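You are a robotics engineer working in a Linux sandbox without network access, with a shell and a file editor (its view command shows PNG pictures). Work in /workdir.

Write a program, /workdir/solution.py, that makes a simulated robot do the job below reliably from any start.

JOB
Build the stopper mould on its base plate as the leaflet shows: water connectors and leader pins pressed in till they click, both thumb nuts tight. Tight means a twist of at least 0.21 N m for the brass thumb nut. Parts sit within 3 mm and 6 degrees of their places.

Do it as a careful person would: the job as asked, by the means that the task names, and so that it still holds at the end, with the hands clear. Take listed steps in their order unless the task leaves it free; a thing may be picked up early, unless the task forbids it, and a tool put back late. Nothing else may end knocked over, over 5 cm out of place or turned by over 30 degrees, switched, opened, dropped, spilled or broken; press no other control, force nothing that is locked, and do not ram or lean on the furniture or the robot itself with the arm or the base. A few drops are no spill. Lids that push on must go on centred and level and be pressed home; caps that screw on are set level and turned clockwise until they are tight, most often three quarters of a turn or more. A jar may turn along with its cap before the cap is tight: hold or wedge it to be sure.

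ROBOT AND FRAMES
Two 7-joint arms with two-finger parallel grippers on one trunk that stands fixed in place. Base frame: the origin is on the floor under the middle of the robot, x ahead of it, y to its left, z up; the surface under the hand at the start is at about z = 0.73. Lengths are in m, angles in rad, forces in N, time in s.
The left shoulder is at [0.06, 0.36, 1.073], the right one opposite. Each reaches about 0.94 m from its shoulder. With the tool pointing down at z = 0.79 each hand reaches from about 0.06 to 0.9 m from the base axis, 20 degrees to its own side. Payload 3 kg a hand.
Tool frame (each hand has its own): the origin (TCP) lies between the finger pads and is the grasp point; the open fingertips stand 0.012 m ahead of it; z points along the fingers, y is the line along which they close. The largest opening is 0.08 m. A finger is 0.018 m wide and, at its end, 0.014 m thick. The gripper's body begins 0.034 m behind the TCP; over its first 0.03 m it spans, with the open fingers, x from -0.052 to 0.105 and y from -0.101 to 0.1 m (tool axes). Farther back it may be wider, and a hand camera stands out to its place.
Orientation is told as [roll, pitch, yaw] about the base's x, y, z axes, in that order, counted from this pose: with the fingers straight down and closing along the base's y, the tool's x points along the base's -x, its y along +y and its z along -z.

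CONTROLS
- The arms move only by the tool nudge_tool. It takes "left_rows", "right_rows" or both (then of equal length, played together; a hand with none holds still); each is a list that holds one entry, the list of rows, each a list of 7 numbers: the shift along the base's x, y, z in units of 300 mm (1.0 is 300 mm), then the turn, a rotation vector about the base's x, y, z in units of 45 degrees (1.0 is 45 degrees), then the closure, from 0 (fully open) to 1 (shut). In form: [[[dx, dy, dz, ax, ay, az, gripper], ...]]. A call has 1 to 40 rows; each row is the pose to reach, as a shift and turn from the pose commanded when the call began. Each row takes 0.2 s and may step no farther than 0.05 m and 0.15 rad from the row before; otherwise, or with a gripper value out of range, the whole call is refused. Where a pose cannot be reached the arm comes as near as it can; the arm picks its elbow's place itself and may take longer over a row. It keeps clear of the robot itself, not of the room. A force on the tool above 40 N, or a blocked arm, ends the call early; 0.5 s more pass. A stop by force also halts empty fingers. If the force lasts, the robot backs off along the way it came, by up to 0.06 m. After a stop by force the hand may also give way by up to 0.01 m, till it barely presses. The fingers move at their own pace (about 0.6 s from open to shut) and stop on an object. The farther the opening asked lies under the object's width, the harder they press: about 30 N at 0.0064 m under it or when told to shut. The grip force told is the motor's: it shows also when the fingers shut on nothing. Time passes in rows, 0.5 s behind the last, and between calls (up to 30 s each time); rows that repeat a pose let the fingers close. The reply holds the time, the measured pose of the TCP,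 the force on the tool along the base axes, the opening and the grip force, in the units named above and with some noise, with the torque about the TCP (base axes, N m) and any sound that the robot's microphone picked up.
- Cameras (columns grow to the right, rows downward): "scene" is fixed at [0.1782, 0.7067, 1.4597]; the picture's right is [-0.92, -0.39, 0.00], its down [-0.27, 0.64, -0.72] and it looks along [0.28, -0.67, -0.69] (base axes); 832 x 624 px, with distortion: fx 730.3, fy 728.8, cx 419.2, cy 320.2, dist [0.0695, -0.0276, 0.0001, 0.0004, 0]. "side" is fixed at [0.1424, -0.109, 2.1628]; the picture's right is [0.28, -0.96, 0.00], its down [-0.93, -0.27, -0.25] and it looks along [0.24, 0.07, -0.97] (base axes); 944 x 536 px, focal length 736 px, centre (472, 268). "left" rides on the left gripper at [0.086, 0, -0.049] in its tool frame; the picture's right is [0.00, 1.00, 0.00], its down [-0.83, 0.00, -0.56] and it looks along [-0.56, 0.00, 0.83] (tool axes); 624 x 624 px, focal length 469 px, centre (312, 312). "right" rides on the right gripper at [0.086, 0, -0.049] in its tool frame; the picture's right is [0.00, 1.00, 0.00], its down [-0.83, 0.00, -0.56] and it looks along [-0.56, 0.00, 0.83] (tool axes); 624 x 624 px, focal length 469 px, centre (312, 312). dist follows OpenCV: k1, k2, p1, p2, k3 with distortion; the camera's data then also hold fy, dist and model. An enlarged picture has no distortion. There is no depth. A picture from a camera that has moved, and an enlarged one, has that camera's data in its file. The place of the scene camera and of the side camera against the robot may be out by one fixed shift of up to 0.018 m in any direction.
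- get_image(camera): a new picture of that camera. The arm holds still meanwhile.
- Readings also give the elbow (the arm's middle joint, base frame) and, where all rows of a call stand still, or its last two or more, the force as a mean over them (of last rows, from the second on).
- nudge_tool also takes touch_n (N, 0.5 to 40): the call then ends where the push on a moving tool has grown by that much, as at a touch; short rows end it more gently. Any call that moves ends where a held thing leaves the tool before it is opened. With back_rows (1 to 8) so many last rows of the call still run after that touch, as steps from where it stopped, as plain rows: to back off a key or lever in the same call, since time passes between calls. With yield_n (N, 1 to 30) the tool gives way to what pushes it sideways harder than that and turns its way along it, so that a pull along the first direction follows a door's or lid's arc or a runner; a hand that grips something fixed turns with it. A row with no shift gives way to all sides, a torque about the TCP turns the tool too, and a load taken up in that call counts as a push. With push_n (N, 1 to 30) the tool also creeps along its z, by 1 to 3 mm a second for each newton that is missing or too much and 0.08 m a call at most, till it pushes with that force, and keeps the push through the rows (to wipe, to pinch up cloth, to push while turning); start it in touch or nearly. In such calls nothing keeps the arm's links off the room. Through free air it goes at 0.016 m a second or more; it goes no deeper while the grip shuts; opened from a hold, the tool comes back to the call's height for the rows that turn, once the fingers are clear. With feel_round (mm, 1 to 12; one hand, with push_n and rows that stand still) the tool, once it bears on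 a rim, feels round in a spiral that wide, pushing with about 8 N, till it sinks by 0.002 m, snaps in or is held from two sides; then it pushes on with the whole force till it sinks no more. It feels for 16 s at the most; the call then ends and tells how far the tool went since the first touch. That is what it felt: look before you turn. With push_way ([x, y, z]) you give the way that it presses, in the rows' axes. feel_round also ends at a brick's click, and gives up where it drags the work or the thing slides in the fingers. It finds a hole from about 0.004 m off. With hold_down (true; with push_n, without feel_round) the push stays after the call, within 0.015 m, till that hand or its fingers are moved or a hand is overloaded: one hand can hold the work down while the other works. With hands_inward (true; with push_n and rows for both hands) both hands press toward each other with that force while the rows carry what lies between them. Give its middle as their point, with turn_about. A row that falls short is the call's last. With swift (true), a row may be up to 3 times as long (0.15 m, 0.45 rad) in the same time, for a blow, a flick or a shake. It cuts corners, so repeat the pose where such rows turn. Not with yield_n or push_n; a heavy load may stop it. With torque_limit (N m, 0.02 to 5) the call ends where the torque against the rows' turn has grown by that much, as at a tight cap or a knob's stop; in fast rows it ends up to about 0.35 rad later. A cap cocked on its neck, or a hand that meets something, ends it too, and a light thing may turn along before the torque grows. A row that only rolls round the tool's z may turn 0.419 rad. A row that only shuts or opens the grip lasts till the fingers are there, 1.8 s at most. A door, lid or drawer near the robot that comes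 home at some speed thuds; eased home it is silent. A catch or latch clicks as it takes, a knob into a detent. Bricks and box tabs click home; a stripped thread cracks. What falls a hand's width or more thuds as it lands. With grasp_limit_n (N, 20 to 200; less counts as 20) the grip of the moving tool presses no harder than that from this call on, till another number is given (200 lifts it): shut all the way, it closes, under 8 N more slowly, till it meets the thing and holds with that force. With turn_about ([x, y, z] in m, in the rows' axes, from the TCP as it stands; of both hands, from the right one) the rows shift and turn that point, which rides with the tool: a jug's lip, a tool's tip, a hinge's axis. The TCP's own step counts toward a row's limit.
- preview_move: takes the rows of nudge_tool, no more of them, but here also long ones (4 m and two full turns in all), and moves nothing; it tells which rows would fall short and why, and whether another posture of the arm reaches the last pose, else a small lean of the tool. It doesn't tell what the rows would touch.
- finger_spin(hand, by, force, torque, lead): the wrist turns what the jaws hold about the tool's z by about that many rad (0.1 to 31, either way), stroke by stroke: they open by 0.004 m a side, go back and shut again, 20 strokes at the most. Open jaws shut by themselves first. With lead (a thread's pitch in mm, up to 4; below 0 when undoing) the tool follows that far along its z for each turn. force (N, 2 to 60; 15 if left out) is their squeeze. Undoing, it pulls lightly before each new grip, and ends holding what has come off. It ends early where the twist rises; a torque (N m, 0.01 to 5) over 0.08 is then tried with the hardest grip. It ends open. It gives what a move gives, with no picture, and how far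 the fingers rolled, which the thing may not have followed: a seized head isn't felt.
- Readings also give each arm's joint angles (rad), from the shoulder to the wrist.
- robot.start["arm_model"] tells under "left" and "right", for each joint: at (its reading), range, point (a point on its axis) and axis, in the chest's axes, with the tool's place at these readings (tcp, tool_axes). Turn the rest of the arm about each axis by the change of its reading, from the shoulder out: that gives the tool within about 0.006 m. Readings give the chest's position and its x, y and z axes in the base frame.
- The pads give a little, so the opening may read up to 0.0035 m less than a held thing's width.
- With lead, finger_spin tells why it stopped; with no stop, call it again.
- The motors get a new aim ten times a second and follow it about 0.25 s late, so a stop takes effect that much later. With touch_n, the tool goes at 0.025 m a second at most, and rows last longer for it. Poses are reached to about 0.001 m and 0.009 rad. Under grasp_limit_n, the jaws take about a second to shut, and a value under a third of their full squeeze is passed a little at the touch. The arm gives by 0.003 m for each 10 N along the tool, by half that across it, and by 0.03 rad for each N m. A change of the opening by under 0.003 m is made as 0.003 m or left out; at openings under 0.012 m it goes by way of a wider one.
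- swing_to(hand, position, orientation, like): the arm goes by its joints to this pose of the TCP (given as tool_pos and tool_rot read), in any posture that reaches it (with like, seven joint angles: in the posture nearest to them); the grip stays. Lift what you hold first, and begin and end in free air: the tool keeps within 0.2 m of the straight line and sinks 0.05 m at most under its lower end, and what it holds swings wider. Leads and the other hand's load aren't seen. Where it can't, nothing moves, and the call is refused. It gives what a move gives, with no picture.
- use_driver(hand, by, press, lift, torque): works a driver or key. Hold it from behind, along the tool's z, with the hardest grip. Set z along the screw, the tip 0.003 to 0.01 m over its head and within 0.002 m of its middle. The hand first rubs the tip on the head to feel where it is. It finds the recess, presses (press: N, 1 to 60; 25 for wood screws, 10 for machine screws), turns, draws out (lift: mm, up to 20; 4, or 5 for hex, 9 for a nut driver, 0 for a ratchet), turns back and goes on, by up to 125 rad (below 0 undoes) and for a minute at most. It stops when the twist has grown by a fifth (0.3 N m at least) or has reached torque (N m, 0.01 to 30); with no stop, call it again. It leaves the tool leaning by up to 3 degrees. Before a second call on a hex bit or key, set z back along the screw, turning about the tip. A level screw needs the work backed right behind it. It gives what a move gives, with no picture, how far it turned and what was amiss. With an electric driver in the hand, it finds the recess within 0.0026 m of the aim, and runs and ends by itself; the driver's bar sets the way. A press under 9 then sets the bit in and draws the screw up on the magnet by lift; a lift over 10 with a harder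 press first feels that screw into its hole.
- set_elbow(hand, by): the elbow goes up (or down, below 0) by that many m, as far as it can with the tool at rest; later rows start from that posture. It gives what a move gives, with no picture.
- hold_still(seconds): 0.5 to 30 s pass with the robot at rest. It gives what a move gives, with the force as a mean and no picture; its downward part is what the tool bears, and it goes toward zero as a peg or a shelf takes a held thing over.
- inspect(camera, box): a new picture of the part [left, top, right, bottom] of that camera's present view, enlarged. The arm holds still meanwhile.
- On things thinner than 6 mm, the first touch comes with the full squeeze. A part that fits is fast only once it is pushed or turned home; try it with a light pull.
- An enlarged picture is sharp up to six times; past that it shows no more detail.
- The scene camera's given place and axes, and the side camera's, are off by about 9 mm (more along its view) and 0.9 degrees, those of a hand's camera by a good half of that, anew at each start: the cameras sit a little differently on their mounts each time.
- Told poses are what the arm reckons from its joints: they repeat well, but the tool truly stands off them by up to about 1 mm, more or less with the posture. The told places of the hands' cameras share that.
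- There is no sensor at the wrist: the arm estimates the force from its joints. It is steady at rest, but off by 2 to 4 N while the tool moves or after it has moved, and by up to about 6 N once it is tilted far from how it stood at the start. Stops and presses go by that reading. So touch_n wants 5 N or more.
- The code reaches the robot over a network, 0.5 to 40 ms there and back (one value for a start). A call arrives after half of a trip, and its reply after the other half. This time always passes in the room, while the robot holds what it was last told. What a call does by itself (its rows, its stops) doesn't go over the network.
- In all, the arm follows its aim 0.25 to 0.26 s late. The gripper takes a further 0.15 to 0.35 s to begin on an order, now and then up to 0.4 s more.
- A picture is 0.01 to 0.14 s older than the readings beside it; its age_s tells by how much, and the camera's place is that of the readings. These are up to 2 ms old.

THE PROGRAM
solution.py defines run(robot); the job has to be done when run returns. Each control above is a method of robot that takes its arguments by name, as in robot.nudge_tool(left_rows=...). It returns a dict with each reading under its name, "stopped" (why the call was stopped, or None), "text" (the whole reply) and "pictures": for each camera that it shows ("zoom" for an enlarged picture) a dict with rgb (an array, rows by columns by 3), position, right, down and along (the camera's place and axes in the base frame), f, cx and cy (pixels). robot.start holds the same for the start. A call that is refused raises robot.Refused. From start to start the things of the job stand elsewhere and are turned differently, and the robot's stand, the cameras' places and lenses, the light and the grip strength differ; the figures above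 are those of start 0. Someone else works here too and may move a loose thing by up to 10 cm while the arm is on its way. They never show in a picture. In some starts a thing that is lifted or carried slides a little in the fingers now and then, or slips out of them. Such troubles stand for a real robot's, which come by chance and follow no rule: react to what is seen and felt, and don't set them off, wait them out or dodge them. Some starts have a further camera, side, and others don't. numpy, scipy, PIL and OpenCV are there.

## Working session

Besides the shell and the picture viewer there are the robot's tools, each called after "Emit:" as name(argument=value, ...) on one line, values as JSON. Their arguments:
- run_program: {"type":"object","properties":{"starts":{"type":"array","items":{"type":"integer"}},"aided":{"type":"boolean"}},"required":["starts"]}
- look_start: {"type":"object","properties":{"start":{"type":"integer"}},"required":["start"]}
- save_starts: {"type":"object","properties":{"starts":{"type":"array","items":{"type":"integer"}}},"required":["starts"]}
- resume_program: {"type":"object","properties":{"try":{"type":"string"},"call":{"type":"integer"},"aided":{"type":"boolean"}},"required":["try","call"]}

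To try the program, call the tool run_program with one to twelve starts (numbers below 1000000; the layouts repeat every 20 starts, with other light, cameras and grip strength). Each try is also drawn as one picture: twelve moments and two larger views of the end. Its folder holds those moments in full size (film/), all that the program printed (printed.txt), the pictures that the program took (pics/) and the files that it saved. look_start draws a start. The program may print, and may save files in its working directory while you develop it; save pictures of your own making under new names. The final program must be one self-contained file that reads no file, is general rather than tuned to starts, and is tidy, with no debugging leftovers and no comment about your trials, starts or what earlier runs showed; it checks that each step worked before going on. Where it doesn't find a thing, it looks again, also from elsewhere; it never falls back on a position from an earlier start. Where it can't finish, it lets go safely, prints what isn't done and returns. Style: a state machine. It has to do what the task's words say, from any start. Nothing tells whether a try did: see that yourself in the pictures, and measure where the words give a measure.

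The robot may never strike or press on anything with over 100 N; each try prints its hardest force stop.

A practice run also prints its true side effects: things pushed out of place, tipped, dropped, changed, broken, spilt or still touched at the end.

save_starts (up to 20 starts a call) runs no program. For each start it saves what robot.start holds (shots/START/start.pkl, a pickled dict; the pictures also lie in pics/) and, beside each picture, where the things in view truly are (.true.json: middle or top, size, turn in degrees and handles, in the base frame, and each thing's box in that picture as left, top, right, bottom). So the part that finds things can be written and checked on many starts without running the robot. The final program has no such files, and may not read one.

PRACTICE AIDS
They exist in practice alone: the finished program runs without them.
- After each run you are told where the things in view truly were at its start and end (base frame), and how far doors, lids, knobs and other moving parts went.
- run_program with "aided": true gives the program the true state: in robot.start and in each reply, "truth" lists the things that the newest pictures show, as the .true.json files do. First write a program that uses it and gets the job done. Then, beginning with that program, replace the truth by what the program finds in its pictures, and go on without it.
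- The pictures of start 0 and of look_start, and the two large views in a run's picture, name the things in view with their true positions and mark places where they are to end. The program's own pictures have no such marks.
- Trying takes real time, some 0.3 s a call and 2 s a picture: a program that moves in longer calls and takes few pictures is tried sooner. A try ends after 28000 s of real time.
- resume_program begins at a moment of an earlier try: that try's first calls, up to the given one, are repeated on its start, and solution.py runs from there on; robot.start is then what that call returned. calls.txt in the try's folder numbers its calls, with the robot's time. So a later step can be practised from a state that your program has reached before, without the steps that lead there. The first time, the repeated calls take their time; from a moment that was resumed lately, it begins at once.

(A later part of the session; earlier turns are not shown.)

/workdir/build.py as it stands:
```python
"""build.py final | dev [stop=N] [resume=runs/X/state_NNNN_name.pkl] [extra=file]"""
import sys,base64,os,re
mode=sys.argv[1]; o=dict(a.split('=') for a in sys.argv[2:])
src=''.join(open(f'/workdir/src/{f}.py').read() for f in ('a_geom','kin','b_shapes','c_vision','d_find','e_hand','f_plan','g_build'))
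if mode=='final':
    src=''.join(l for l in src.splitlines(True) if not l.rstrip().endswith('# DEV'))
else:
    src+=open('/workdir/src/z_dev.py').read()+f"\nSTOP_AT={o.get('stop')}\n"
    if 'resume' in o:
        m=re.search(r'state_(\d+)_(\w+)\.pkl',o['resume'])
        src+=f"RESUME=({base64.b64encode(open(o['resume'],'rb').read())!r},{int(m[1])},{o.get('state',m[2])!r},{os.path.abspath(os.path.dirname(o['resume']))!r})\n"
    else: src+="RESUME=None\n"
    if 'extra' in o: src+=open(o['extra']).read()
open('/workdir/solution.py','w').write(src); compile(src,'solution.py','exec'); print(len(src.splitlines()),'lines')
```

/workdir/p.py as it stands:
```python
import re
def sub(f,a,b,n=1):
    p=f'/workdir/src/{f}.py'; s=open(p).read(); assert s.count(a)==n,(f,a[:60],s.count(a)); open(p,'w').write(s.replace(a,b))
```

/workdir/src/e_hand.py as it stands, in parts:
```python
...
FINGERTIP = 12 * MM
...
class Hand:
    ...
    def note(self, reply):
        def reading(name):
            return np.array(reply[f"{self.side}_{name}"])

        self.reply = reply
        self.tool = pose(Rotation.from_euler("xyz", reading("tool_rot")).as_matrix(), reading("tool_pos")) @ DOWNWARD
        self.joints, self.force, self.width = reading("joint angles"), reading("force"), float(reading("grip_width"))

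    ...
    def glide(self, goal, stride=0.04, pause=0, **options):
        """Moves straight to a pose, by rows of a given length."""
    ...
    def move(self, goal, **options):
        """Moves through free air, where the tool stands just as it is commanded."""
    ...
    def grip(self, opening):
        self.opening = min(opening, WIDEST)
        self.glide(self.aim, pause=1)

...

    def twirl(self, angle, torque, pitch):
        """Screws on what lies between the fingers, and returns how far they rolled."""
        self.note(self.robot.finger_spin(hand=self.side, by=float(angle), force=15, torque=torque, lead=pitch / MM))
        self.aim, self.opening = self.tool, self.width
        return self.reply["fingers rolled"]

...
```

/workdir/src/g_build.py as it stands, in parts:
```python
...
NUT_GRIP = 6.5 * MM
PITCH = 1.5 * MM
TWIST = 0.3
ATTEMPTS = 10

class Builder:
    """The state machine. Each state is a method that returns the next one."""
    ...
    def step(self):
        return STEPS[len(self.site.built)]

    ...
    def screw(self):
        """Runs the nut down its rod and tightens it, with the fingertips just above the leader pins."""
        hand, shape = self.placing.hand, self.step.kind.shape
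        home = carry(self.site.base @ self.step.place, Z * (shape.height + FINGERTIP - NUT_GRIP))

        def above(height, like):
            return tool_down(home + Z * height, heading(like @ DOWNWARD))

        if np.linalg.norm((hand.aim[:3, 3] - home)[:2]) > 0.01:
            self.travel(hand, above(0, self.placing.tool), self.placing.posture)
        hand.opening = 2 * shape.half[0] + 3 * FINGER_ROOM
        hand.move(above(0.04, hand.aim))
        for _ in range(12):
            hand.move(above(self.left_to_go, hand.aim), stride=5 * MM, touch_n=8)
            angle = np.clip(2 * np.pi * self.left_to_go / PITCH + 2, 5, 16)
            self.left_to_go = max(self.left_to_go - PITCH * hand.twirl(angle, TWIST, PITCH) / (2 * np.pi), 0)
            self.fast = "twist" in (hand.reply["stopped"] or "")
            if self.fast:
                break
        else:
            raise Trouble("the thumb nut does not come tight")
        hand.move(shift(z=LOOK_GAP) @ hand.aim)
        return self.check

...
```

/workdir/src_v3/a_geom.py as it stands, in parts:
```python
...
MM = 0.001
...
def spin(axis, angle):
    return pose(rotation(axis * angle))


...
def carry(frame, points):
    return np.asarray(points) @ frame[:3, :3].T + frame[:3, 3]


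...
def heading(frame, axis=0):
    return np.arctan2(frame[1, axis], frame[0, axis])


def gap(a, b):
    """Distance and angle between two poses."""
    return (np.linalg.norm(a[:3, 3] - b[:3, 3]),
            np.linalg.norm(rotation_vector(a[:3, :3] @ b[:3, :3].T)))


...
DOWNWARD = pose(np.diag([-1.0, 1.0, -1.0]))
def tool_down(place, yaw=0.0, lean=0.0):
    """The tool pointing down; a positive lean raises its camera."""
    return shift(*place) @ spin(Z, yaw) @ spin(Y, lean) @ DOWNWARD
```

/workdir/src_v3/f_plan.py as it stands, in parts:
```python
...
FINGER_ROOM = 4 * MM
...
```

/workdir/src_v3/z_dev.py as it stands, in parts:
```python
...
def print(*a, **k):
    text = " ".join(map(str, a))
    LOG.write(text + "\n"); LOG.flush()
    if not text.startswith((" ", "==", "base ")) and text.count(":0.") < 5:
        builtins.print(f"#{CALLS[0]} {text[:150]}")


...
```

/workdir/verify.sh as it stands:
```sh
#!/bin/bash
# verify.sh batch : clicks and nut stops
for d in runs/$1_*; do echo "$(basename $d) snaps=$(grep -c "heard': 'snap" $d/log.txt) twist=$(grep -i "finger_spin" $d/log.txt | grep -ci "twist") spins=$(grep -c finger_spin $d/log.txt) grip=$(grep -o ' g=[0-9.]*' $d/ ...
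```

Emit:
resume_program(try="029_start41", call=680, aided=true)

```text
start 41: the program ran to its end; ended at 1750 s after 28 calls; force stops 0; side effects: none; picture: runs/030_start41/film.png
truly, at the start (base frame, m): black ejector plate middle [0.255, 0.207, 0.737], turned 71.0 degrees; red retainer plate middle [0.354, 0.262, 0.735], turned -91.0 degrees; silver core plate middle [0.46, 0.313, 0.739], turned -106.0 degrees; blue clamp plate middle [0.58, 0.425, 0.735], turned 86.0 degrees; ejector pin middle [0.54, -0.117, 0.779], turned -90.0 degrees; copper core middle [0.231, -0.339, 0.747], turned 76.0 degrees; ejector pin middle [0.54, -0.162, 0.779], turned -90.0 degrees; copper core middle [0.304, -0.227, 0.747], turned -152.0 degrees; ejector pin middle [0.54, -0.207, 0.779], turned -90.0 degrees; copper core middle [0.346, -0.145, 0.747], turned 137.0 degrees; yellow return spring middle [0.559, 0.166, 0.742], turned -134.0 degrees; green riser block middle [0.423, 0.503, 0.755], turned -124.0 degrees; yellow return spring middle [0.59, -0.115, 0.742], turned 113.0 degrees; green riser block middle [0.309, 0.467, 0.755], turned 119.0 degrees; black leader pin middle [0.388, -0.232, 0.738], turned 117.0 degrees; brass thumb nut middle [0.252, -0.144, 0.744], turned 103.0 degrees
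truly, at the end (base frame, m): black ejector plate middle [0.41, 0.06, 0.753], turned 90.0 degrees; red retainer plate middle [0.41, 0.06, 0.765], turned -90.0 degrees; silver core plate middle [0.41, 0.061, 0.805], turned -90.0 degrees; blue clamp plate middle [0.41, 0.06, 0.819], turned 90.0 degrees; ejector pin middle [0.41, 0.06, 0.798], turned -71.0 degrees; copper core middle [0.41, 0.034, 0.825], turned -1.0 degrees; ejector pin middle [0.41, 0.086, 0.798], turned -51.0 degrees; copper core middle [0.41, 0.087, 0.825], turned -114.0 degrees; ejector pin middle [0.41, 0.034, 0.798], turned -72.0 degrees; copper core middle [0.41, 0.061, 0.825], turned -171.0 degrees; yellow return spring middle [0.557, 0.164, 0.742], turned -142.0 degrees; green riser block middle [0.41, 0.146, 0.771], turned 90.0 degrees; yellow return spring middle [0.41, 0.111, 0.782], turned -177.0 degrees; green riser block middle [0.41, -0.026, 0.771], turned 90.0 degrees; black leader pin middle [0.41, 0.111, 0.822], turned 112.0 degrees; brass thumb nut middle [0.41, -0.026, 0.838], turned 110.0 degrees
0 16.0 ['time_s: 1428.8', 'left_tool_pos: [0.4101, -0.0265, 0.8633]', 'left_tool_rot: [-0.007, -0.012, -1.88]', 'left_force: [0.5, -0.7, 0.6]', 'left_mean force: [0.57, -0.72, 0.48]', 'left_torque: [-0.16, 0.31, -0.17]', 'left_grip_width: 0.0418', 'left_gripper_force: 0.0', 'fingers rolled: 16.005', 'strokes: 7']
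    [{'name': 'brass thumb nut', 'centre': [0.41, -0.026, 0.843], 'size': [0.028, 0.028, 0.028], 'yaw': -63.0, 'tilt': 0, 'foot_top_z': [0.829, 0.857]}]
1 16.0 None
    [{'name': 'brass thumb nut', 'centre': [0.41, -0.026, 0.839], 'size': [0.028, 0.028, 0.028], 'yaw': 101.0, 'tilt': 0, 'foot_top_z': [0.825, 0.853]}]
2 14.134196829808271 None
    [{'name': 'brass thumb nut', 'centre': [0.41, -0.026, 0.838], 'size': [0.028, 0.028, 0.028], 'yaw': 114.0, 'tilt': 0, 'foot_top_z': [0.824, 0.852]}]
3 5.0 ['time_s: 1580.9', 'left_tool_pos: [0.4077, -0.0272, 0.8578]', 'left_tool_rot: [0.005, 0.0, -2.463]', 'left_force: [1.4, -1.0, 0.2]', 'left_mean force: [1.82, -1.01, -0.03]', 'left_torque: [0.18, 0.37, -0.05]', 'left_grip_width: 0.0429', 'left_gripper_force: 0.1', 'fingers rolled: 4.992', 'strokes: 3']
    [{'name': 'brass thumb nut', 'centre': [0.41, -0.026, 0.838], 'size': [0.028, 0.028, 0.028], 'yaw': 113.0, 'tilt': 0, 'foot_top_z': [0.824, 0.852]}]
4 5.0 None
    [{'name': 'brass thumb nut', 'centre': [0.41, -0.026, 0.838], 'size': [0.028, 0.028, 0.028], 'yaw': 112.0, 'tilt': 0, 'foot_top_z': [0.824, 0.852]}]
5 5.0 None
    [{'name': 'brass thumb nut', 'centre': [0.41, -0.026, 0.838], 'size': [0.028, 0.028, 0.028], 'yaw': 111.0, 'tilt': 0, 'foot_top_z': [0.824, 0.852]}]
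6 5.0 None
    [{'name': 'brass thumb nut', 'centre': [0.41, -0.026, 0.838], 'size': [0.028, 0.028, 0.028], 'yaw': 111.0, 'tilt': 0, 'foot_top_z': [0.824, 0.852]}]
7 5.0 None
    [{'name': 'brass thumb nut', 'centre': [0.41, -0.026, 0.838], 'size': [0.028, 0.028, 0.028], 'yaw': 110.0, 'tilt': 0, 'foot_top_z': [0.824, 0.852]}]
8 5.0 None
    [{'name': 'brass thumb nut', 'centre': [0.41, -0.026, 0.838], 'size': [0.028, 0.028, 0.028], 'yaw': 110.0, 'tilt': 0, 'foot_top_z': [0.824, 0.852]}]
```

```bash
cd /workdir && cat > nutx.py <<'EOF'

def screw(self):
    hand, shape = self.placing.hand, self.step.kind.shape
    home = carry(self.site.base @ self.step.place, Z * (shape.height + FINGERTIP - NUT_GRIP))
    def above(height, like):
        return tool_down(home + Z * height, heading(like @ DOWNWARD))
    def truth():
        r = self.robot.get_image(camera="scene")
        return [(t["centre"][2], t["yaw"]) for t in r.get("truth", []) if "nut" in str(t.get("name")) or "blue clamp" in str(t.get("name"))]
    hand.opening = 2 * shape.half[0] + 3 * FINGER_ROOM
    hand.move(above(0.04, hand.aim))
    for i in range(3):
        hand.move(above(self.left_to_go, hand.aim), stride=5 * MM, touch_n=8)
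        angle = np.clip(2 * np.pi * self.left_to_go / PITCH + 2, 5, 16)
        self.left_to_go = max(self.left_to_go - PITCH * hand.twirl(angle, TWIST, PITCH) / (2 * np.pi), 0)
    builtins.print("seated", truth(), hand.joints)
    for force, torque in ((15, 0.25), (15, 0.27), (30, 0.27), (30, 0.3), (60, 0.3), (60, 0.3), (60, 0.35)):
        hand.move(above(0, hand.aim), stride=5 * MM, touch_n=8)
        t0 = hand.reply["time_s"]
        hand.note(self.robot.finger_spin(hand=hand.side, by=3.0, force=force, torque=torque, lead=1.5))
        hand.aim, hand.opening = hand.tool, hand.width
        builtins.print(force, torque, hand.reply["stopped"], hand.reply["fingers rolled"], hand.reply["strokes"], round(hand.reply["time_s"] - t0), hand.joints[-1], truth())
    hand.move(above(0, hand.aim), stride=5 * MM, touch_n=8)
    hand.grip(0)
    hand.glide(hand.aim, pause=3)
    builtins.print("grip", hand.reply[hand.side + "_gripper_force"], hand.width, hand.reply[hand.side + "_torque"], hand.force)
    for i in range(14):
        hand.glide(hand.aim @ spin(Z, 0.01 if i < 6 else 0.05), pause=3)
        builtins.print("  roll", i, hand.reply[hand.side + "_torque"], round(gap(hand.aim, hand.tool)[1], 3), hand.width)
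    builtins.print(truth())
    hand.grip(0.04)
    hand.glide(hand.aim, pause=3)
    builtins.print("open", hand.reply[hand.side + "_torque"], hand.force)
    raise StopIteration
Builder.screw = screw
EOF
python3 build.py dev resume=runs/029_start41/state_0686_screw.pkl extra=nutx.py; grep -n "def spin" -A4 src/a_geom.py
```

```text
2522 lines
44:def spin(axis, angle):
45-    return pose(rotation(axis * angle))
46-
47-
48-def inverse(frame):
```

Emit:
resume_program(try="029_start41", call=680, aided=true)

```text
start 41: the program ran to its end; ended at 1720 s after 49 calls; force stops 0; side effects: none; picture: runs/031_start41/film.png
truly, at the start (base frame, m): black ejector plate middle [0.255, 0.207, 0.737], turned 71.0 degrees; red retainer plate middle [0.354, 0.262, 0.735], turned -91.0 degrees; silver core plate middle [0.46, 0.313, 0.739], turned -106.0 degrees; blue clamp plate middle [0.58, 0.425, 0.735], turned 86.0 degrees; ejector pin middle [0.54, -0.117, 0.779], turned -90.0 degrees; copper core middle [0.231, -0.339, 0.747], turned 76.0 degrees; ejector pin middle [0.54, -0.162, 0.779], turned -90.0 degrees; copper core middle [0.304, -0.227, 0.747], turned -152.0 degrees; ejector pin middle [0.54, -0.207, 0.779], turned -90.0 degrees; copper core middle [0.346, -0.145, 0.747], turned 137.0 degrees; yellow return spring middle [0.559, 0.166, 0.742], turned -134.0 degrees; green riser block middle [0.423, 0.503, 0.755], turned -124.0 degrees; yellow return spring middle [0.59, -0.115, 0.742], turned 113.0 degrees; green riser block middle [0.309, 0.467, 0.755], turned 119.0 degrees; black leader pin middle [0.388, -0.232, 0.738], turned 117.0 degrees; brass thumb nut middle [0.252, -0.144, 0.744], turned 103.0 degrees
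truly, at the end (base frame, m): black ejector plate middle [0.41, 0.06, 0.753], turned 90.0 degrees; red retainer plate middle [0.41, 0.06, 0.765], turned -90.0 degrees; silver core plate middle [0.41, 0.061, 0.805], turned -90.0 degrees; blue clamp plate middle [0.41, 0.06, 0.819], turned 90.0 degrees; ejector pin middle [0.41, 0.06, 0.798], turned -71.0 degrees; copper core middle [0.41, 0.034, 0.825], turned -1.0 degrees; ejector pin middle [0.41, 0.086, 0.798], turned -51.0 degrees; copper core middle [0.41, 0.087, 0.825], turned -114.0 degrees; ejector pin middle [0.41, 0.034, 0.798], turned -72.0 degrees; copper core middle [0.41, 0.061, 0.825], turned -171.0 degrees; yellow return spring middle [0.557, 0.164, 0.742], turned -142.0 degrees; green riser block middle [0.41, 0.146, 0.771], turned 90.0 degrees; black leader pin middle [0.41, 0.111, 0.822], turned 112.0 degrees; brass thumb nut middle [0.41, -0.026, 0.838], turned 111.0 degrees; black leader pin middle [0.41, 0.011, 0.822], turned -48.0 degrees; brass thumb nut middle [0.41, 0.146, 0.838], turned -157.0 degrees
seated [(0.819, 90.0), (0.838, 118.0), (0.838, -157.0)] [-0.07  0.45  0.88  2.29 -0.6   0.64 -2.48]
15 0.25 None 3.002 2 17 -3.271 [(0.819, 90.0), (0.838, 117.0), (0.838, -157.0)]
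15 0.27 None 3.002 3 25 -3.142 [(0.819, 90.0), (0.838, 114.0), (0.838, -157.0)]
30 0.27 the twist at the wrist rose to the torque asked for 0.035 2 19 -1.339 [(0.819, 90.0), (0.838, 114.0), (0.838, -157.0)]
30 0.3 the twist at the wrist rose to the torque asked for 0.035 2 12 -1.417 [(0.819, 90.0), (0.838, 113.0), (0.838, -157.0)]
60 0.3 the twist at the wrist rose to the torque asked for 1.396 4 26 -2.768 [(0.819, 90.0), (0.838, 113.0), (0.838, -157.0)]
60 0.3 the twist at the wrist rose to the torque asked for 0.017 2 13 -2.784 [(0.819, 90.0), (0.838, 112.0), (0.838, -157.0)]
60 0.35 None 3.002 3 26 -2.656 [(0.819, 90.0), (0.838, 111.0), (0.838, -157.0)]
grip 29.9 0.027 [-0.03, 0.23, -0.12] [-0.4 -3.5  0.3]
  roll 0 [-0.04, 0.2, -0.04] 0.002 0.027
  roll 1 [0.0, 0.24, -0.07] 0.004 0.027
  roll 2 [-0.01, 0.24, -0.08] 0.004 0.027
  roll 3 [-0.02, 0.19, -0.13] 0.004 0.027
  roll 4 [-0.06, 0.21, -0.1] 0.004 0.027
  roll 5 [-0.01, 0.2, -0.11] 0.003 0.0267
  roll 6 [-0.05, 0.27, 0.12] 0.007 0.0267
  roll 7 [-0.03, 0.15, 0.31] 0.01 0.0267
  roll 8 [-0.14, 0.1, 0.04] 0.011 0.027
  roll 9 [-0.02, 0.18, 0.01] 0.005 0.027
  roll 10 [-0.07, 0.26, 0.07] 0.01 0.0273
  roll 11 [-0.06, 0.13, -0.1] 0.007 0.0273
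  roll 12 [-0.13, 0.23, 0.02] 0.007 0.0273
  roll 13 [-0.07, 0.26, 0.03] 0.006 0.0273
[(0.819, 90.0), (0.838, 111.0), (0.838, -157.0)]
open [-0.07, 0.23, -0.07] [ 1.  -1.1 -0.2]
```

```bash
cd /workdir && ls runs/029_start41 | grep -v "^dev_\|^state_\|^ref_"; ls runs/029_start41/film; sed -n '/#36[0-9]/,/#42[5-9]/p' runs/029_start41/log.txt | cut -c1-220 | head -50
```

```text
calls.txt
film
film.png
log.txt
pics
printed.txt
solution.py
00_0s.png
01_53s.png
02_103s.png
03_167s.png
04_268s.png
05_414s.png
06_574s.png
07_787s.png
08_971s.png
09_1256s.png
10_1515s.png
11_1836s.png
  - #360 check
    #361 check: score 0.87 shift [-0.09  0.21  1.04] tilt 0.5 base [-0.61 -0.52  0.55]
== #361 take 8 return spring left>left aside=False
    #366 take: score 0.87 edges 0.87 moved [ 0.27 -1.3   0.  ] turn 0.0
    #368 t=587 nudge_tool left {'touch_n': 8} z=0.7561 F=[0.6, -1.7, -0.5] w=0.0328 g=0.0  
    #369 t=588 nudge_tool left {} z=0.756 F=[0.6, -1.7, -0.6] w=0.0241 g=30.2  
    #370 t=590 nudge_tool left {'touch_n': 20} z=0.7798 F=[1.0, 0.2, 0.1] w=0.0 g=23.1 the held thing left the tool; the commanded pose is now the measured one 
take: the left hand was held up (stopped in row 6 (left hand): the held thing left the tool; the commanded pose is now the measured one)
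  - #370 recover
    #371 t=591 nudge_tool left {} z=0.7798 F=[0.8, 0.1, -0.1] w=0.0081 g=0.0  
  - #372 search
  - #382 examine
    #389 exam: return spring lead 1.00 score 0.95 at [562.08 169.38 740.91] rise 1.00 moved [2.28 4.62 0.  ]
base [409.94  60.18 744.66] 89.97786760745933 clutter 10787
rb:0.91 lr:0.85 rb:0.84 scp:0.83 pr:0.82 bcp:0.82 tn:0.96 tn:0.92 cc:0.90 cc:0.91 lp:0.81 lp:0.82 cc:0.64 rs:0.95
== #389 take 8 return spring right>right aside=False
    #393 take: score 0.94 edges 0.94 moved [-1.92  1.26  0.  ] turn 0.0
    #395 t=632 nudge_tool right {'touch_n': 8} z=0.7564 F=[0.7, 1.2, -0.8] w=0.0331 g=0.1  
    #396 t=633 nudge_tool right {} z=0.7562 F=[0.8, 1.2, -1.1] w=0.0232 g=30.1  
    #397 t=635 nudge_tool right {'touch_n': 20} z=0.7861 F=[0.5, 1.2, -0.9] w=0.0232 g=29.9  
  - #397 carry_over
    #400 t=646 nudge_tool right {'touch_n': 8} z=0.8362 F=[0.3, 2.0, -0.4] w=0.0232 g=29.9  
  - #400 insert
    #401 held: near 0.80 far 0.80 [1.37 0.27] shift [ 0.44  0.46 -1.21] turn 0.3
    #403 t=651 nudge_tool right {'touch_n': 10} z=0.8088 F=[-0.5, 1.2, -0.5] w=0.0232 g=30.2  
    short -0.6
  - #403 let_go
    #404 t=652 nudge_tool right {} z=0.8088 F=[-0.5, 1.2, -0.1] w=0.0322 g=0.0  
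  - #405 check
    #406 check: score 0.88 shift [ 0.09 -0.26  1.14] tilt 0.2 base [-0.49  0.59  0.31]
== #406 take 9 riser block left>left aside=False
    #411 take: score 0.97 edges 0.97 moved [0.38 0.18 0.  ] turn 0.3
    #413 t=674 nudge_tool left {'touch_n': 8} z=0.7779 F=[1.6, -0.1, 0.3] w=0.0641 g=0.1  
    #414 t=675 nudge_tool left {} z=0.7779 F=[1.8, -0.1, 0.1] w=0.056 g=30.1  
    #415 t=677 nudge_tool left {'touch_n': 20} z=0.8074 F=[0.1, -1.3, -3.0] w=0.056 g=30.1  
  - #415 carry_over
    #418 t=685 nudge_tool left {'touch_n': 8} z=0.9104 F=[-0.8, -1.2, -0.8] w=0.056 g=29.4  
  - #418 insert
    #419 held: near 0.91 far 0.91 [0.6  0.34] shift [ 0.14 -0.57  0.16] turn 0.3
    #421 t=694 nudge_tool left {'touch_n': 10} z=0.8155 F=[-2.0, -4.9, -0.9] w=0.056 g=29.9  
    short -0.6
  - #421 let_go
    #422 t=696 nudge_tool left {} z=0.8154 F=[0.4, -1.0, 0.4] w=0.065 g=0.0  
  - #423 check
    #424 check: score 0.96 shift [ 0.11 -0.1  -0.67] tilt 0.2 base [ 0.3  -0.67 -0.05]
== #424 take 10 riser block left>left aside=False
    #428 take: score 0.88 edges 0.88 moved [-0.05 -0.19  0.  ] turn 0.2
```

View /workdir/runs/029_start41/film.png

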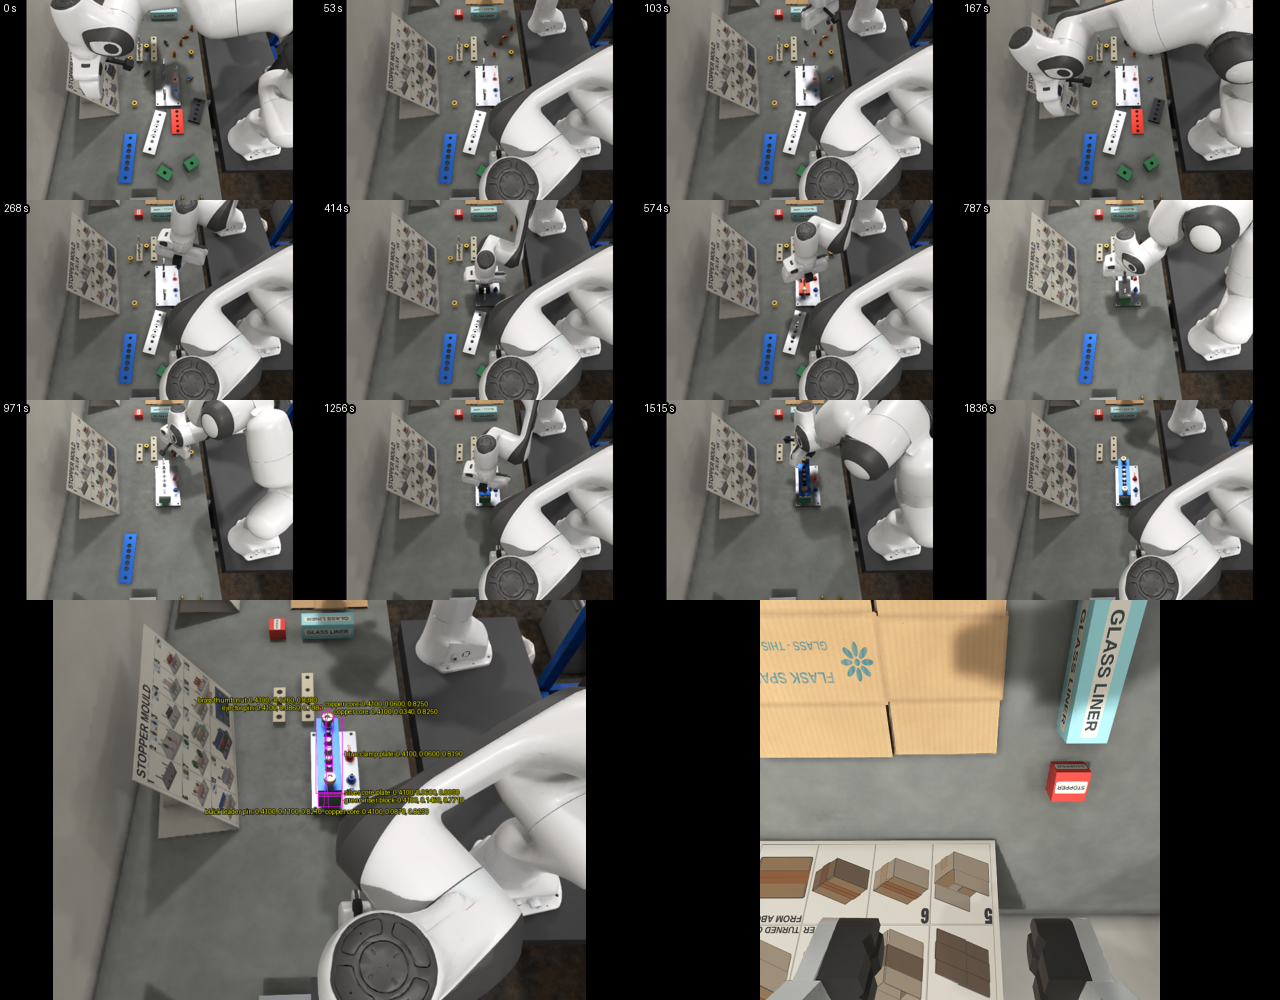

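```bash
cd /workdir && cat > /tmp/pt.py <<'EOF'
exec(open('p.py').read())
sub('g_build','''        for _ in range(12):
            hand.move(above(self.left_to_go, hand.aim), stride=5 * MM, touch_n=8)
            angle = np.clip(2 * np.pi * self.left_to_go / PITCH + 2, 5, 16)
            self.left_to_go = max(self.left_to_go - PITCH * hand.twirl(angle, TWIST, PITCH) / (2 * np.pi), 0)
            self.fast = "twist" in (hand.reply["stopped"] or "")
            if self.fast:
                break
''','''        stops, twist = 0, max(TWIST - 0.02 * self.attempts, LEAST_TWIST)
        for _ in range(12):
            hand.move(above(self.left_to_go, hand.aim), stride=5 * MM, touch_n=8)
            angle = np.clip(2 * np.pi * self.left_to_go / PITCH + 2, 5, 16)
            squeeze = RUNNING_SQUEEZE if self.left_to_go and not stops else TIGHTENING_SQUEEZE
            rolled = hand.twirl(angle, squeeze, twist, PITCH)
            self.left_to_go = max(self.left_to_go - PITCH * rolled / (2 * np.pi), 0)
            stops += "twist" in (hand.reply["stopped"] or "")
            self.fast = stops == 2
            if self.fast:
                break
''')
sub('g_build','TWIST = 0.3\n','TWIST, LEAST_TWIST = 0.3, 0.24\nRUNNING_SQUEEZE, TIGHTENING_SQUEEZE = 15, 45\n')
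sub('g_build','"""Runs the nut down its rod and tightens it, with the fingertips just above the leader pins."""','"""Runs the nut down its rod till it has taken the twist twice, with the fingertips just above the leader pins."""')
sub('e_hand','def twirl(self, angle, torque, pitch):','def twirl(self, angle, force, torque, pitch):')
sub('e_hand','force=15, torque','force=force, torque')
EOF
python3 /tmp/pt.py; grep -n -B12 -A8 "40 N\|force on the tool rose\|above" runs/029_start40/log.txt | cut -c1-250 | head -60; cat runs/029_start40/printed.txt | head
```

```text
346-    #683 t=1192 nudge_tool left {'touch_n': 10} z=0.8486 F=[-1.4, 0.1, 5.3] w=0.0108 g=27.9  
347-    short 9.4
348-  - #683 press
349-    press [ 0.   0.1 -2.1] F=[-3.   1.1  7.5]
350-    press [-0.2  0.1 -2.2] F=[-1.9  0.8 12.6]
351-    press [ 0.  -0.3 -2.6] F=[-2.6  1.4 15.9]
352-    press [ 0.3 -0.3 -3.9] F=[-3.9  0.1 18. ]
353-    press [ 0.3 -0.3 -4.2] F=[-3.9 -1.  20.7]
354-    press [ 0.  -0.4 -7.1] F=[-1.5 -0.5 19.2]
355-    press [-0.2  0.1 -8.1] F=[-1.2 -3.  21.9]
356-    press [-0.3  0.  -8.8] F=[-0.1 -2.2 24. ]
357-    press [-0.4  0.3 -9.4] F=[-1.7 -1.1 28.2]
358:    #693 t=1206 nudge_tool left {} z=0.8356 F=[-0.9, -2.3, -0.7] w=0.0109 g=28.2 the force on the tool passed its limit at 40 N (the readings are from after the stop); the {'heard': 'snap'}
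359-    press [ -0.6   1.  -13. ] F=[-0.9 -2.3 -0.7]
360-  - #693 let_go
361-    #694 t=1208 nudge_tool left {} z=0.835 F=[0.1, -2.4, -2.3] w=0.0199 g=0.1  
362-  - #695 check
363-    #696 check: score 0.81 shift [0.29 0.07 0.09] tilt 0.8 base [0.21 0.18 0.2 ]
364-== #696 take 13 leader pin left>left aside=True
365-    #700 take: score 0.58 edges 0.58 moved [ 0.16 -0.45  0.  ] turn 0.2
366-    #702 t=1225 nudge_tool left {'touch_n': 8} z=0.7454 F=[-1.1, 0.1, -1.8] w=0.0486 g=0.1  
#177 set_aside: the right hand was held up (stopped in row 4 (right hand): the held thing left the tool; the commanded pose is now the measured one)
#308 carry_over: the right arm's swing was cut short (stopped (right hand): the held thing left the tool; the commanded pose is now the measured one)
#507 carry_over: the left hand was held up (stopped in row 3 (left hand): the held thing left the tool; the commanded pose is now the measured one)
#882 The mould is built.
```

```bash
cd /workdir && sed -n 318,348p runs/029_start40/log.txt | cut -c1-250; for d in runs/029_* runs/028_*; do echo "== $d"; awk '/- #[0-9]+ press/{n=0;p=1;s=""} p&&/    press /{n++; match($0,/F=\[[^]]*\]/); f=substr($0,RSTART+3,RLENGTH-4); k=split(f,a," "); s=s" "a[k]} p&&/let_go/{print "   ",s; p=0} /short/{sh=$2}' $d/log.txt; done
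```

```text
    #630 check: score 0.91 shift [ 0.4   0.04 -0.37] tilt 0.3 base [ 0.25 -0.13 -0.03]
== #630 take 12 leader pin right>right aside=True
    #635 take: score 0.73 edges 0.73 moved [0.43 0.11 0.  ] turn 0.0
    #637 t=1112 nudge_tool right {'touch_n': 8} z=0.7432 F=[1.5, 0.9, 2.4] w=0.0499 g=0.0  
    #638 t=1114 nudge_tool right {} z=0.7433 F=[1.6, 0.9, 2.4] w=0.0406 g=27.8  
    #639 t=1116 nudge_tool right {'touch_n': 20} z=0.7733 F=[-1.7, 0.4, -1.9] w=0.0406 g=27.7  
  - #639 set_aside
    #643 t=1124 nudge_tool right {'touch_n': 6} z=0.7438 F=[-1.7, 0.7, 1.6] w=0.0406 g=28.6  
    #644 t=1126 nudge_tool right {} z=0.7439 F=[-1.7, 0.6, 2.0] w=0.0496 g=0.1  
  - #645 search
  - #653 examine
    #659 exam: leader pin lead 1.00 score 0.74 at [ 517.93 -344.01  736.71] rise 0.00 moved [-2.51  0.76  0.  ]
base [560.31   9.92 744.71] 89.9556131379569 clutter 11342
bcp:0.89 lr:0.82 pr:0.78 tn:0.94 tn:0.94 cc:0.87 cc:0.87 cc:0.87 lp:0.79 lp:0.74
== #659 take 12 leader pin right>left aside=False
    #662 take: score 0.77 edges 0.77 moved [0.13 0.5  0.  ] turn 0.0
    #664 t=1158 nudge_tool right {'touch_n': 8} z=0.7438 F=[0.2, 0.9, 3.0] w=0.0236 g=0.0  
    #665 t=1159 nudge_tool right {} z=0.7436 F=[0.3, 0.9, 3.1] w=0.0149 g=28.2  
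    #666 t=1161 nudge_tool right {'touch_n': 20} z=0.7732 F=[-1.8, 0.0, -1.6] w=0.0149 g=28.0  
  - #666 hand_over
    #672 held: near 0.36 far 0.40 [5.04 0.17] shift [ 0.11 -0.85 -0.63] turn 1.0
    #674 t=1174 nudge_tool left {'touch_n': 8} z=1.0165 F=[1.0, -4.9, -1.2] w=0.0241 g=0.0  
    #675 t=1176 nudge_tool left {} z=1.0168 F=[-0.8, -4.7, 0.5] w=0.0108 g=28.2  
    #676 t=1177 nudge_tool right {} z=1.0086 F=[-1.9, -1.3, -0.5] w=0.0278 g=0.2  
  - #677 carry_over
    #680 t=1187 nudge_tool left {'touch_n': 8} z=0.8641 F=[-1.3, -1.2, -0.9] w=0.0108 g=27.7  
  - #680 insert
    #681 held: near 0.66 far 0.66 [2.47 0.64] shift [-0.87  0.03  2.31] turn 0.6
    #683 t=1192 nudge_tool left {'touch_n': 10} z=0.8486 F=[-1.4, 0.1, 5.3] w=0.0108 g=27.9  
    short 9.4
  - #683 press
== runs/029_start40
     4.1 6.3 9.7 13.5 11.3 15.3
     3.8 6.9 10.4 14.2 9.6 15.1
     7.5 12.6 15.9 18. 20.7 19.2 21.9 24. 28.2 -0.7
     6.8 10. 13.7 15.7 12.3 18.2
== runs/029_start41
     4.2 7.4 10.6 12. 9.6 13.2 20.5
     5.7 8.9 12.8 14.5 10.4 19.1
     6.6 8.5 11.8 15. 11.9 16.7
     6.1 9.7 13.7 17.1 15.5 19.5
== runs/029_start42
     1.8 0.7 1.1 5.1 11. 14.6 17.5 20.3 26.9 30.1
     7.2 9.9 12.4 16.1 12.7 17.9
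     3.3 6.9 10.7 12.9 17.5 13. 18.8
     6.4 9.7 13.6 9.2 12.4 18.6
== runs/029_start43
     6. 8.7 12.9 15.3 12.6 20.7
     6.8 10.1 14.4 11.4 12. 18.9
     7.8 8.7 11.9 15. 13.2 17.9
     5.4 8.5 11.3 14.8 10.8 15.5 18.2
== runs/029_start44
     3.5 6.6 10.3 14.4 16.8 13.3 19.2
     5.2 8.6 12.2 14.4 10.5 15.2
     4.2 7.5 10.8 14.4 11.1 15.5
     4. 6.9 10.9 15.1 10.1 16.1
== runs/029_start46
     5.2 7.7 11.1 13.4 11.5 15.9
     4. 7.3 10.7 13.1 10.5 15.2
     3.9 6.7 10.3 12.8 10.8 15.4
     3.6 7.8 9.7 12.9 10.8 15.8
== runs/029_start47
     4.5 7.5 11.3 11.3 12.8 17.1
     5.5 8.2 10.8 14.5 10.2 13.5 19.3
     3.9 6.8 9.7 13.4 9.7 14.1 18.9
     3.6 6.4 9.1 12.7 14.1 13.6 17.7
== runs/029_start48
     4.1 7.5 11.3 14.2 11.9 16.1
     3.4 7.4 8.8 9. 9.9 16.8
     3. 5.7 8.6 13.6 10.5 16.1
     2.9 6.9 11.7 14.8 10.8 16.
== runs/029_start49
     6.2 10.6 13.5 11.3 14.1 17.7
     7.5 9.5 12.8 15.5 12. 16.7 20.6
     3.7 7.5 11.1 14.3 16. 13.4 17.6
     7.7 10. 14.5 16.8 13.8 19.1
== runs/029_start50
     4.2 9.5 13.4 17.9 11.7 19.4
     4.5 9.6 12.7 16.3 11.9 17.2
     3.1 6.8 12. 15.4 11.9 17.1
     3.7 7.9 11. 14.1 11.8 17.7
== runs/028_start20
     6.4 8.4 11.9 10.4 11.1 18.1
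     5.1 8.4 9.8 13.6 9.1 14.
     4.6 6.9 9.4 13.1 9.6 15.6
     7.5 9.2 11.8 9.6 11.5 17.5
== runs/028_start22
     6. 8.1 11.5 14.7 14.1 20.3
     6.2 9.7 14.1 16.3 12.9 17.8
     5.5 9.7 13.6 16.1 13.2 17.4
     7.7 10.5 13.9 10.1 15.7 19.
== runs/028_start24
     5.1 7.1 10.7 14.2 15.9 13.6 18.4
     6.3 9.3 11.8 14.9 10.2 14. 20.4
     5.5 9.9 13.4 11.5 16.6 20.1
     4.7 9.2 13.2 8.8 13. 16.4
== runs/028_start31
     6.8 10.1 13.6 16.6 12.2 16.2 22.8
     6.4 9.7 14.9 12. 14.1 18.1
     3.2 7.5 11.3 6.5 10.2 16.8
     8.9 10.8 13.8 16.8 13.7 17.3
== runs/028_start32
     3.3 5.9 9.3 7.6 11.1 18.7
     7.8 10.2 14.1 11.2 11.6 17.
     4.5 7.8 11. 14.1 10. 14.7
     4. 7.2 11.5 14.4 12. 14.5 18.1
== runs/028_start33
     5. 9. 13.2 10. 13.2 19.2
     6.6 10.2 13.8 11.7 13.4 19.8
     6.7 8.5 11.9 10.8 12.5 18.
     4.6 7.3 10.6 14.4 10.9 14.5 19.6
== runs/028_start35
     3.2 7. 11. 14.6 10.5 15.2
     4. 7.7 13.3 10.5 16.4
     3.4 7.6 10.7 7.7 12.5 17.2
     5.5 8.8 13. 10. 15.1
== runs/028_start37
     4.9 9.4 12.2 10.1 13.3 19.3
     5.7 10.1 12.8 10.4 15.4 20.5
== runs/028_start38
     3.1 5.8 9.4 12.8 10.5 13.3 18.4
     5.8 9. 12.2 15.7 13.9 18.1
     6.5 9. 12.8 10.1 13.6 20.2
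     4.3 6.6 9.8 13.5 10.9 14. 18.7
== runs/028_start45
     4. 7.6 11.6 14.8 9.6 15.4
     4.3 7.6 11.4 14.7 9.7 12.6 19.2
     3.6 7.4 10.3 13.3 9.6 12.1 16.7
     5.5 8.4 11.7 14.9 9.4 11.9 16.5 20.8
```

```bash
cd /workdir
python3 build.py dev
```

```text
2492 lines
```

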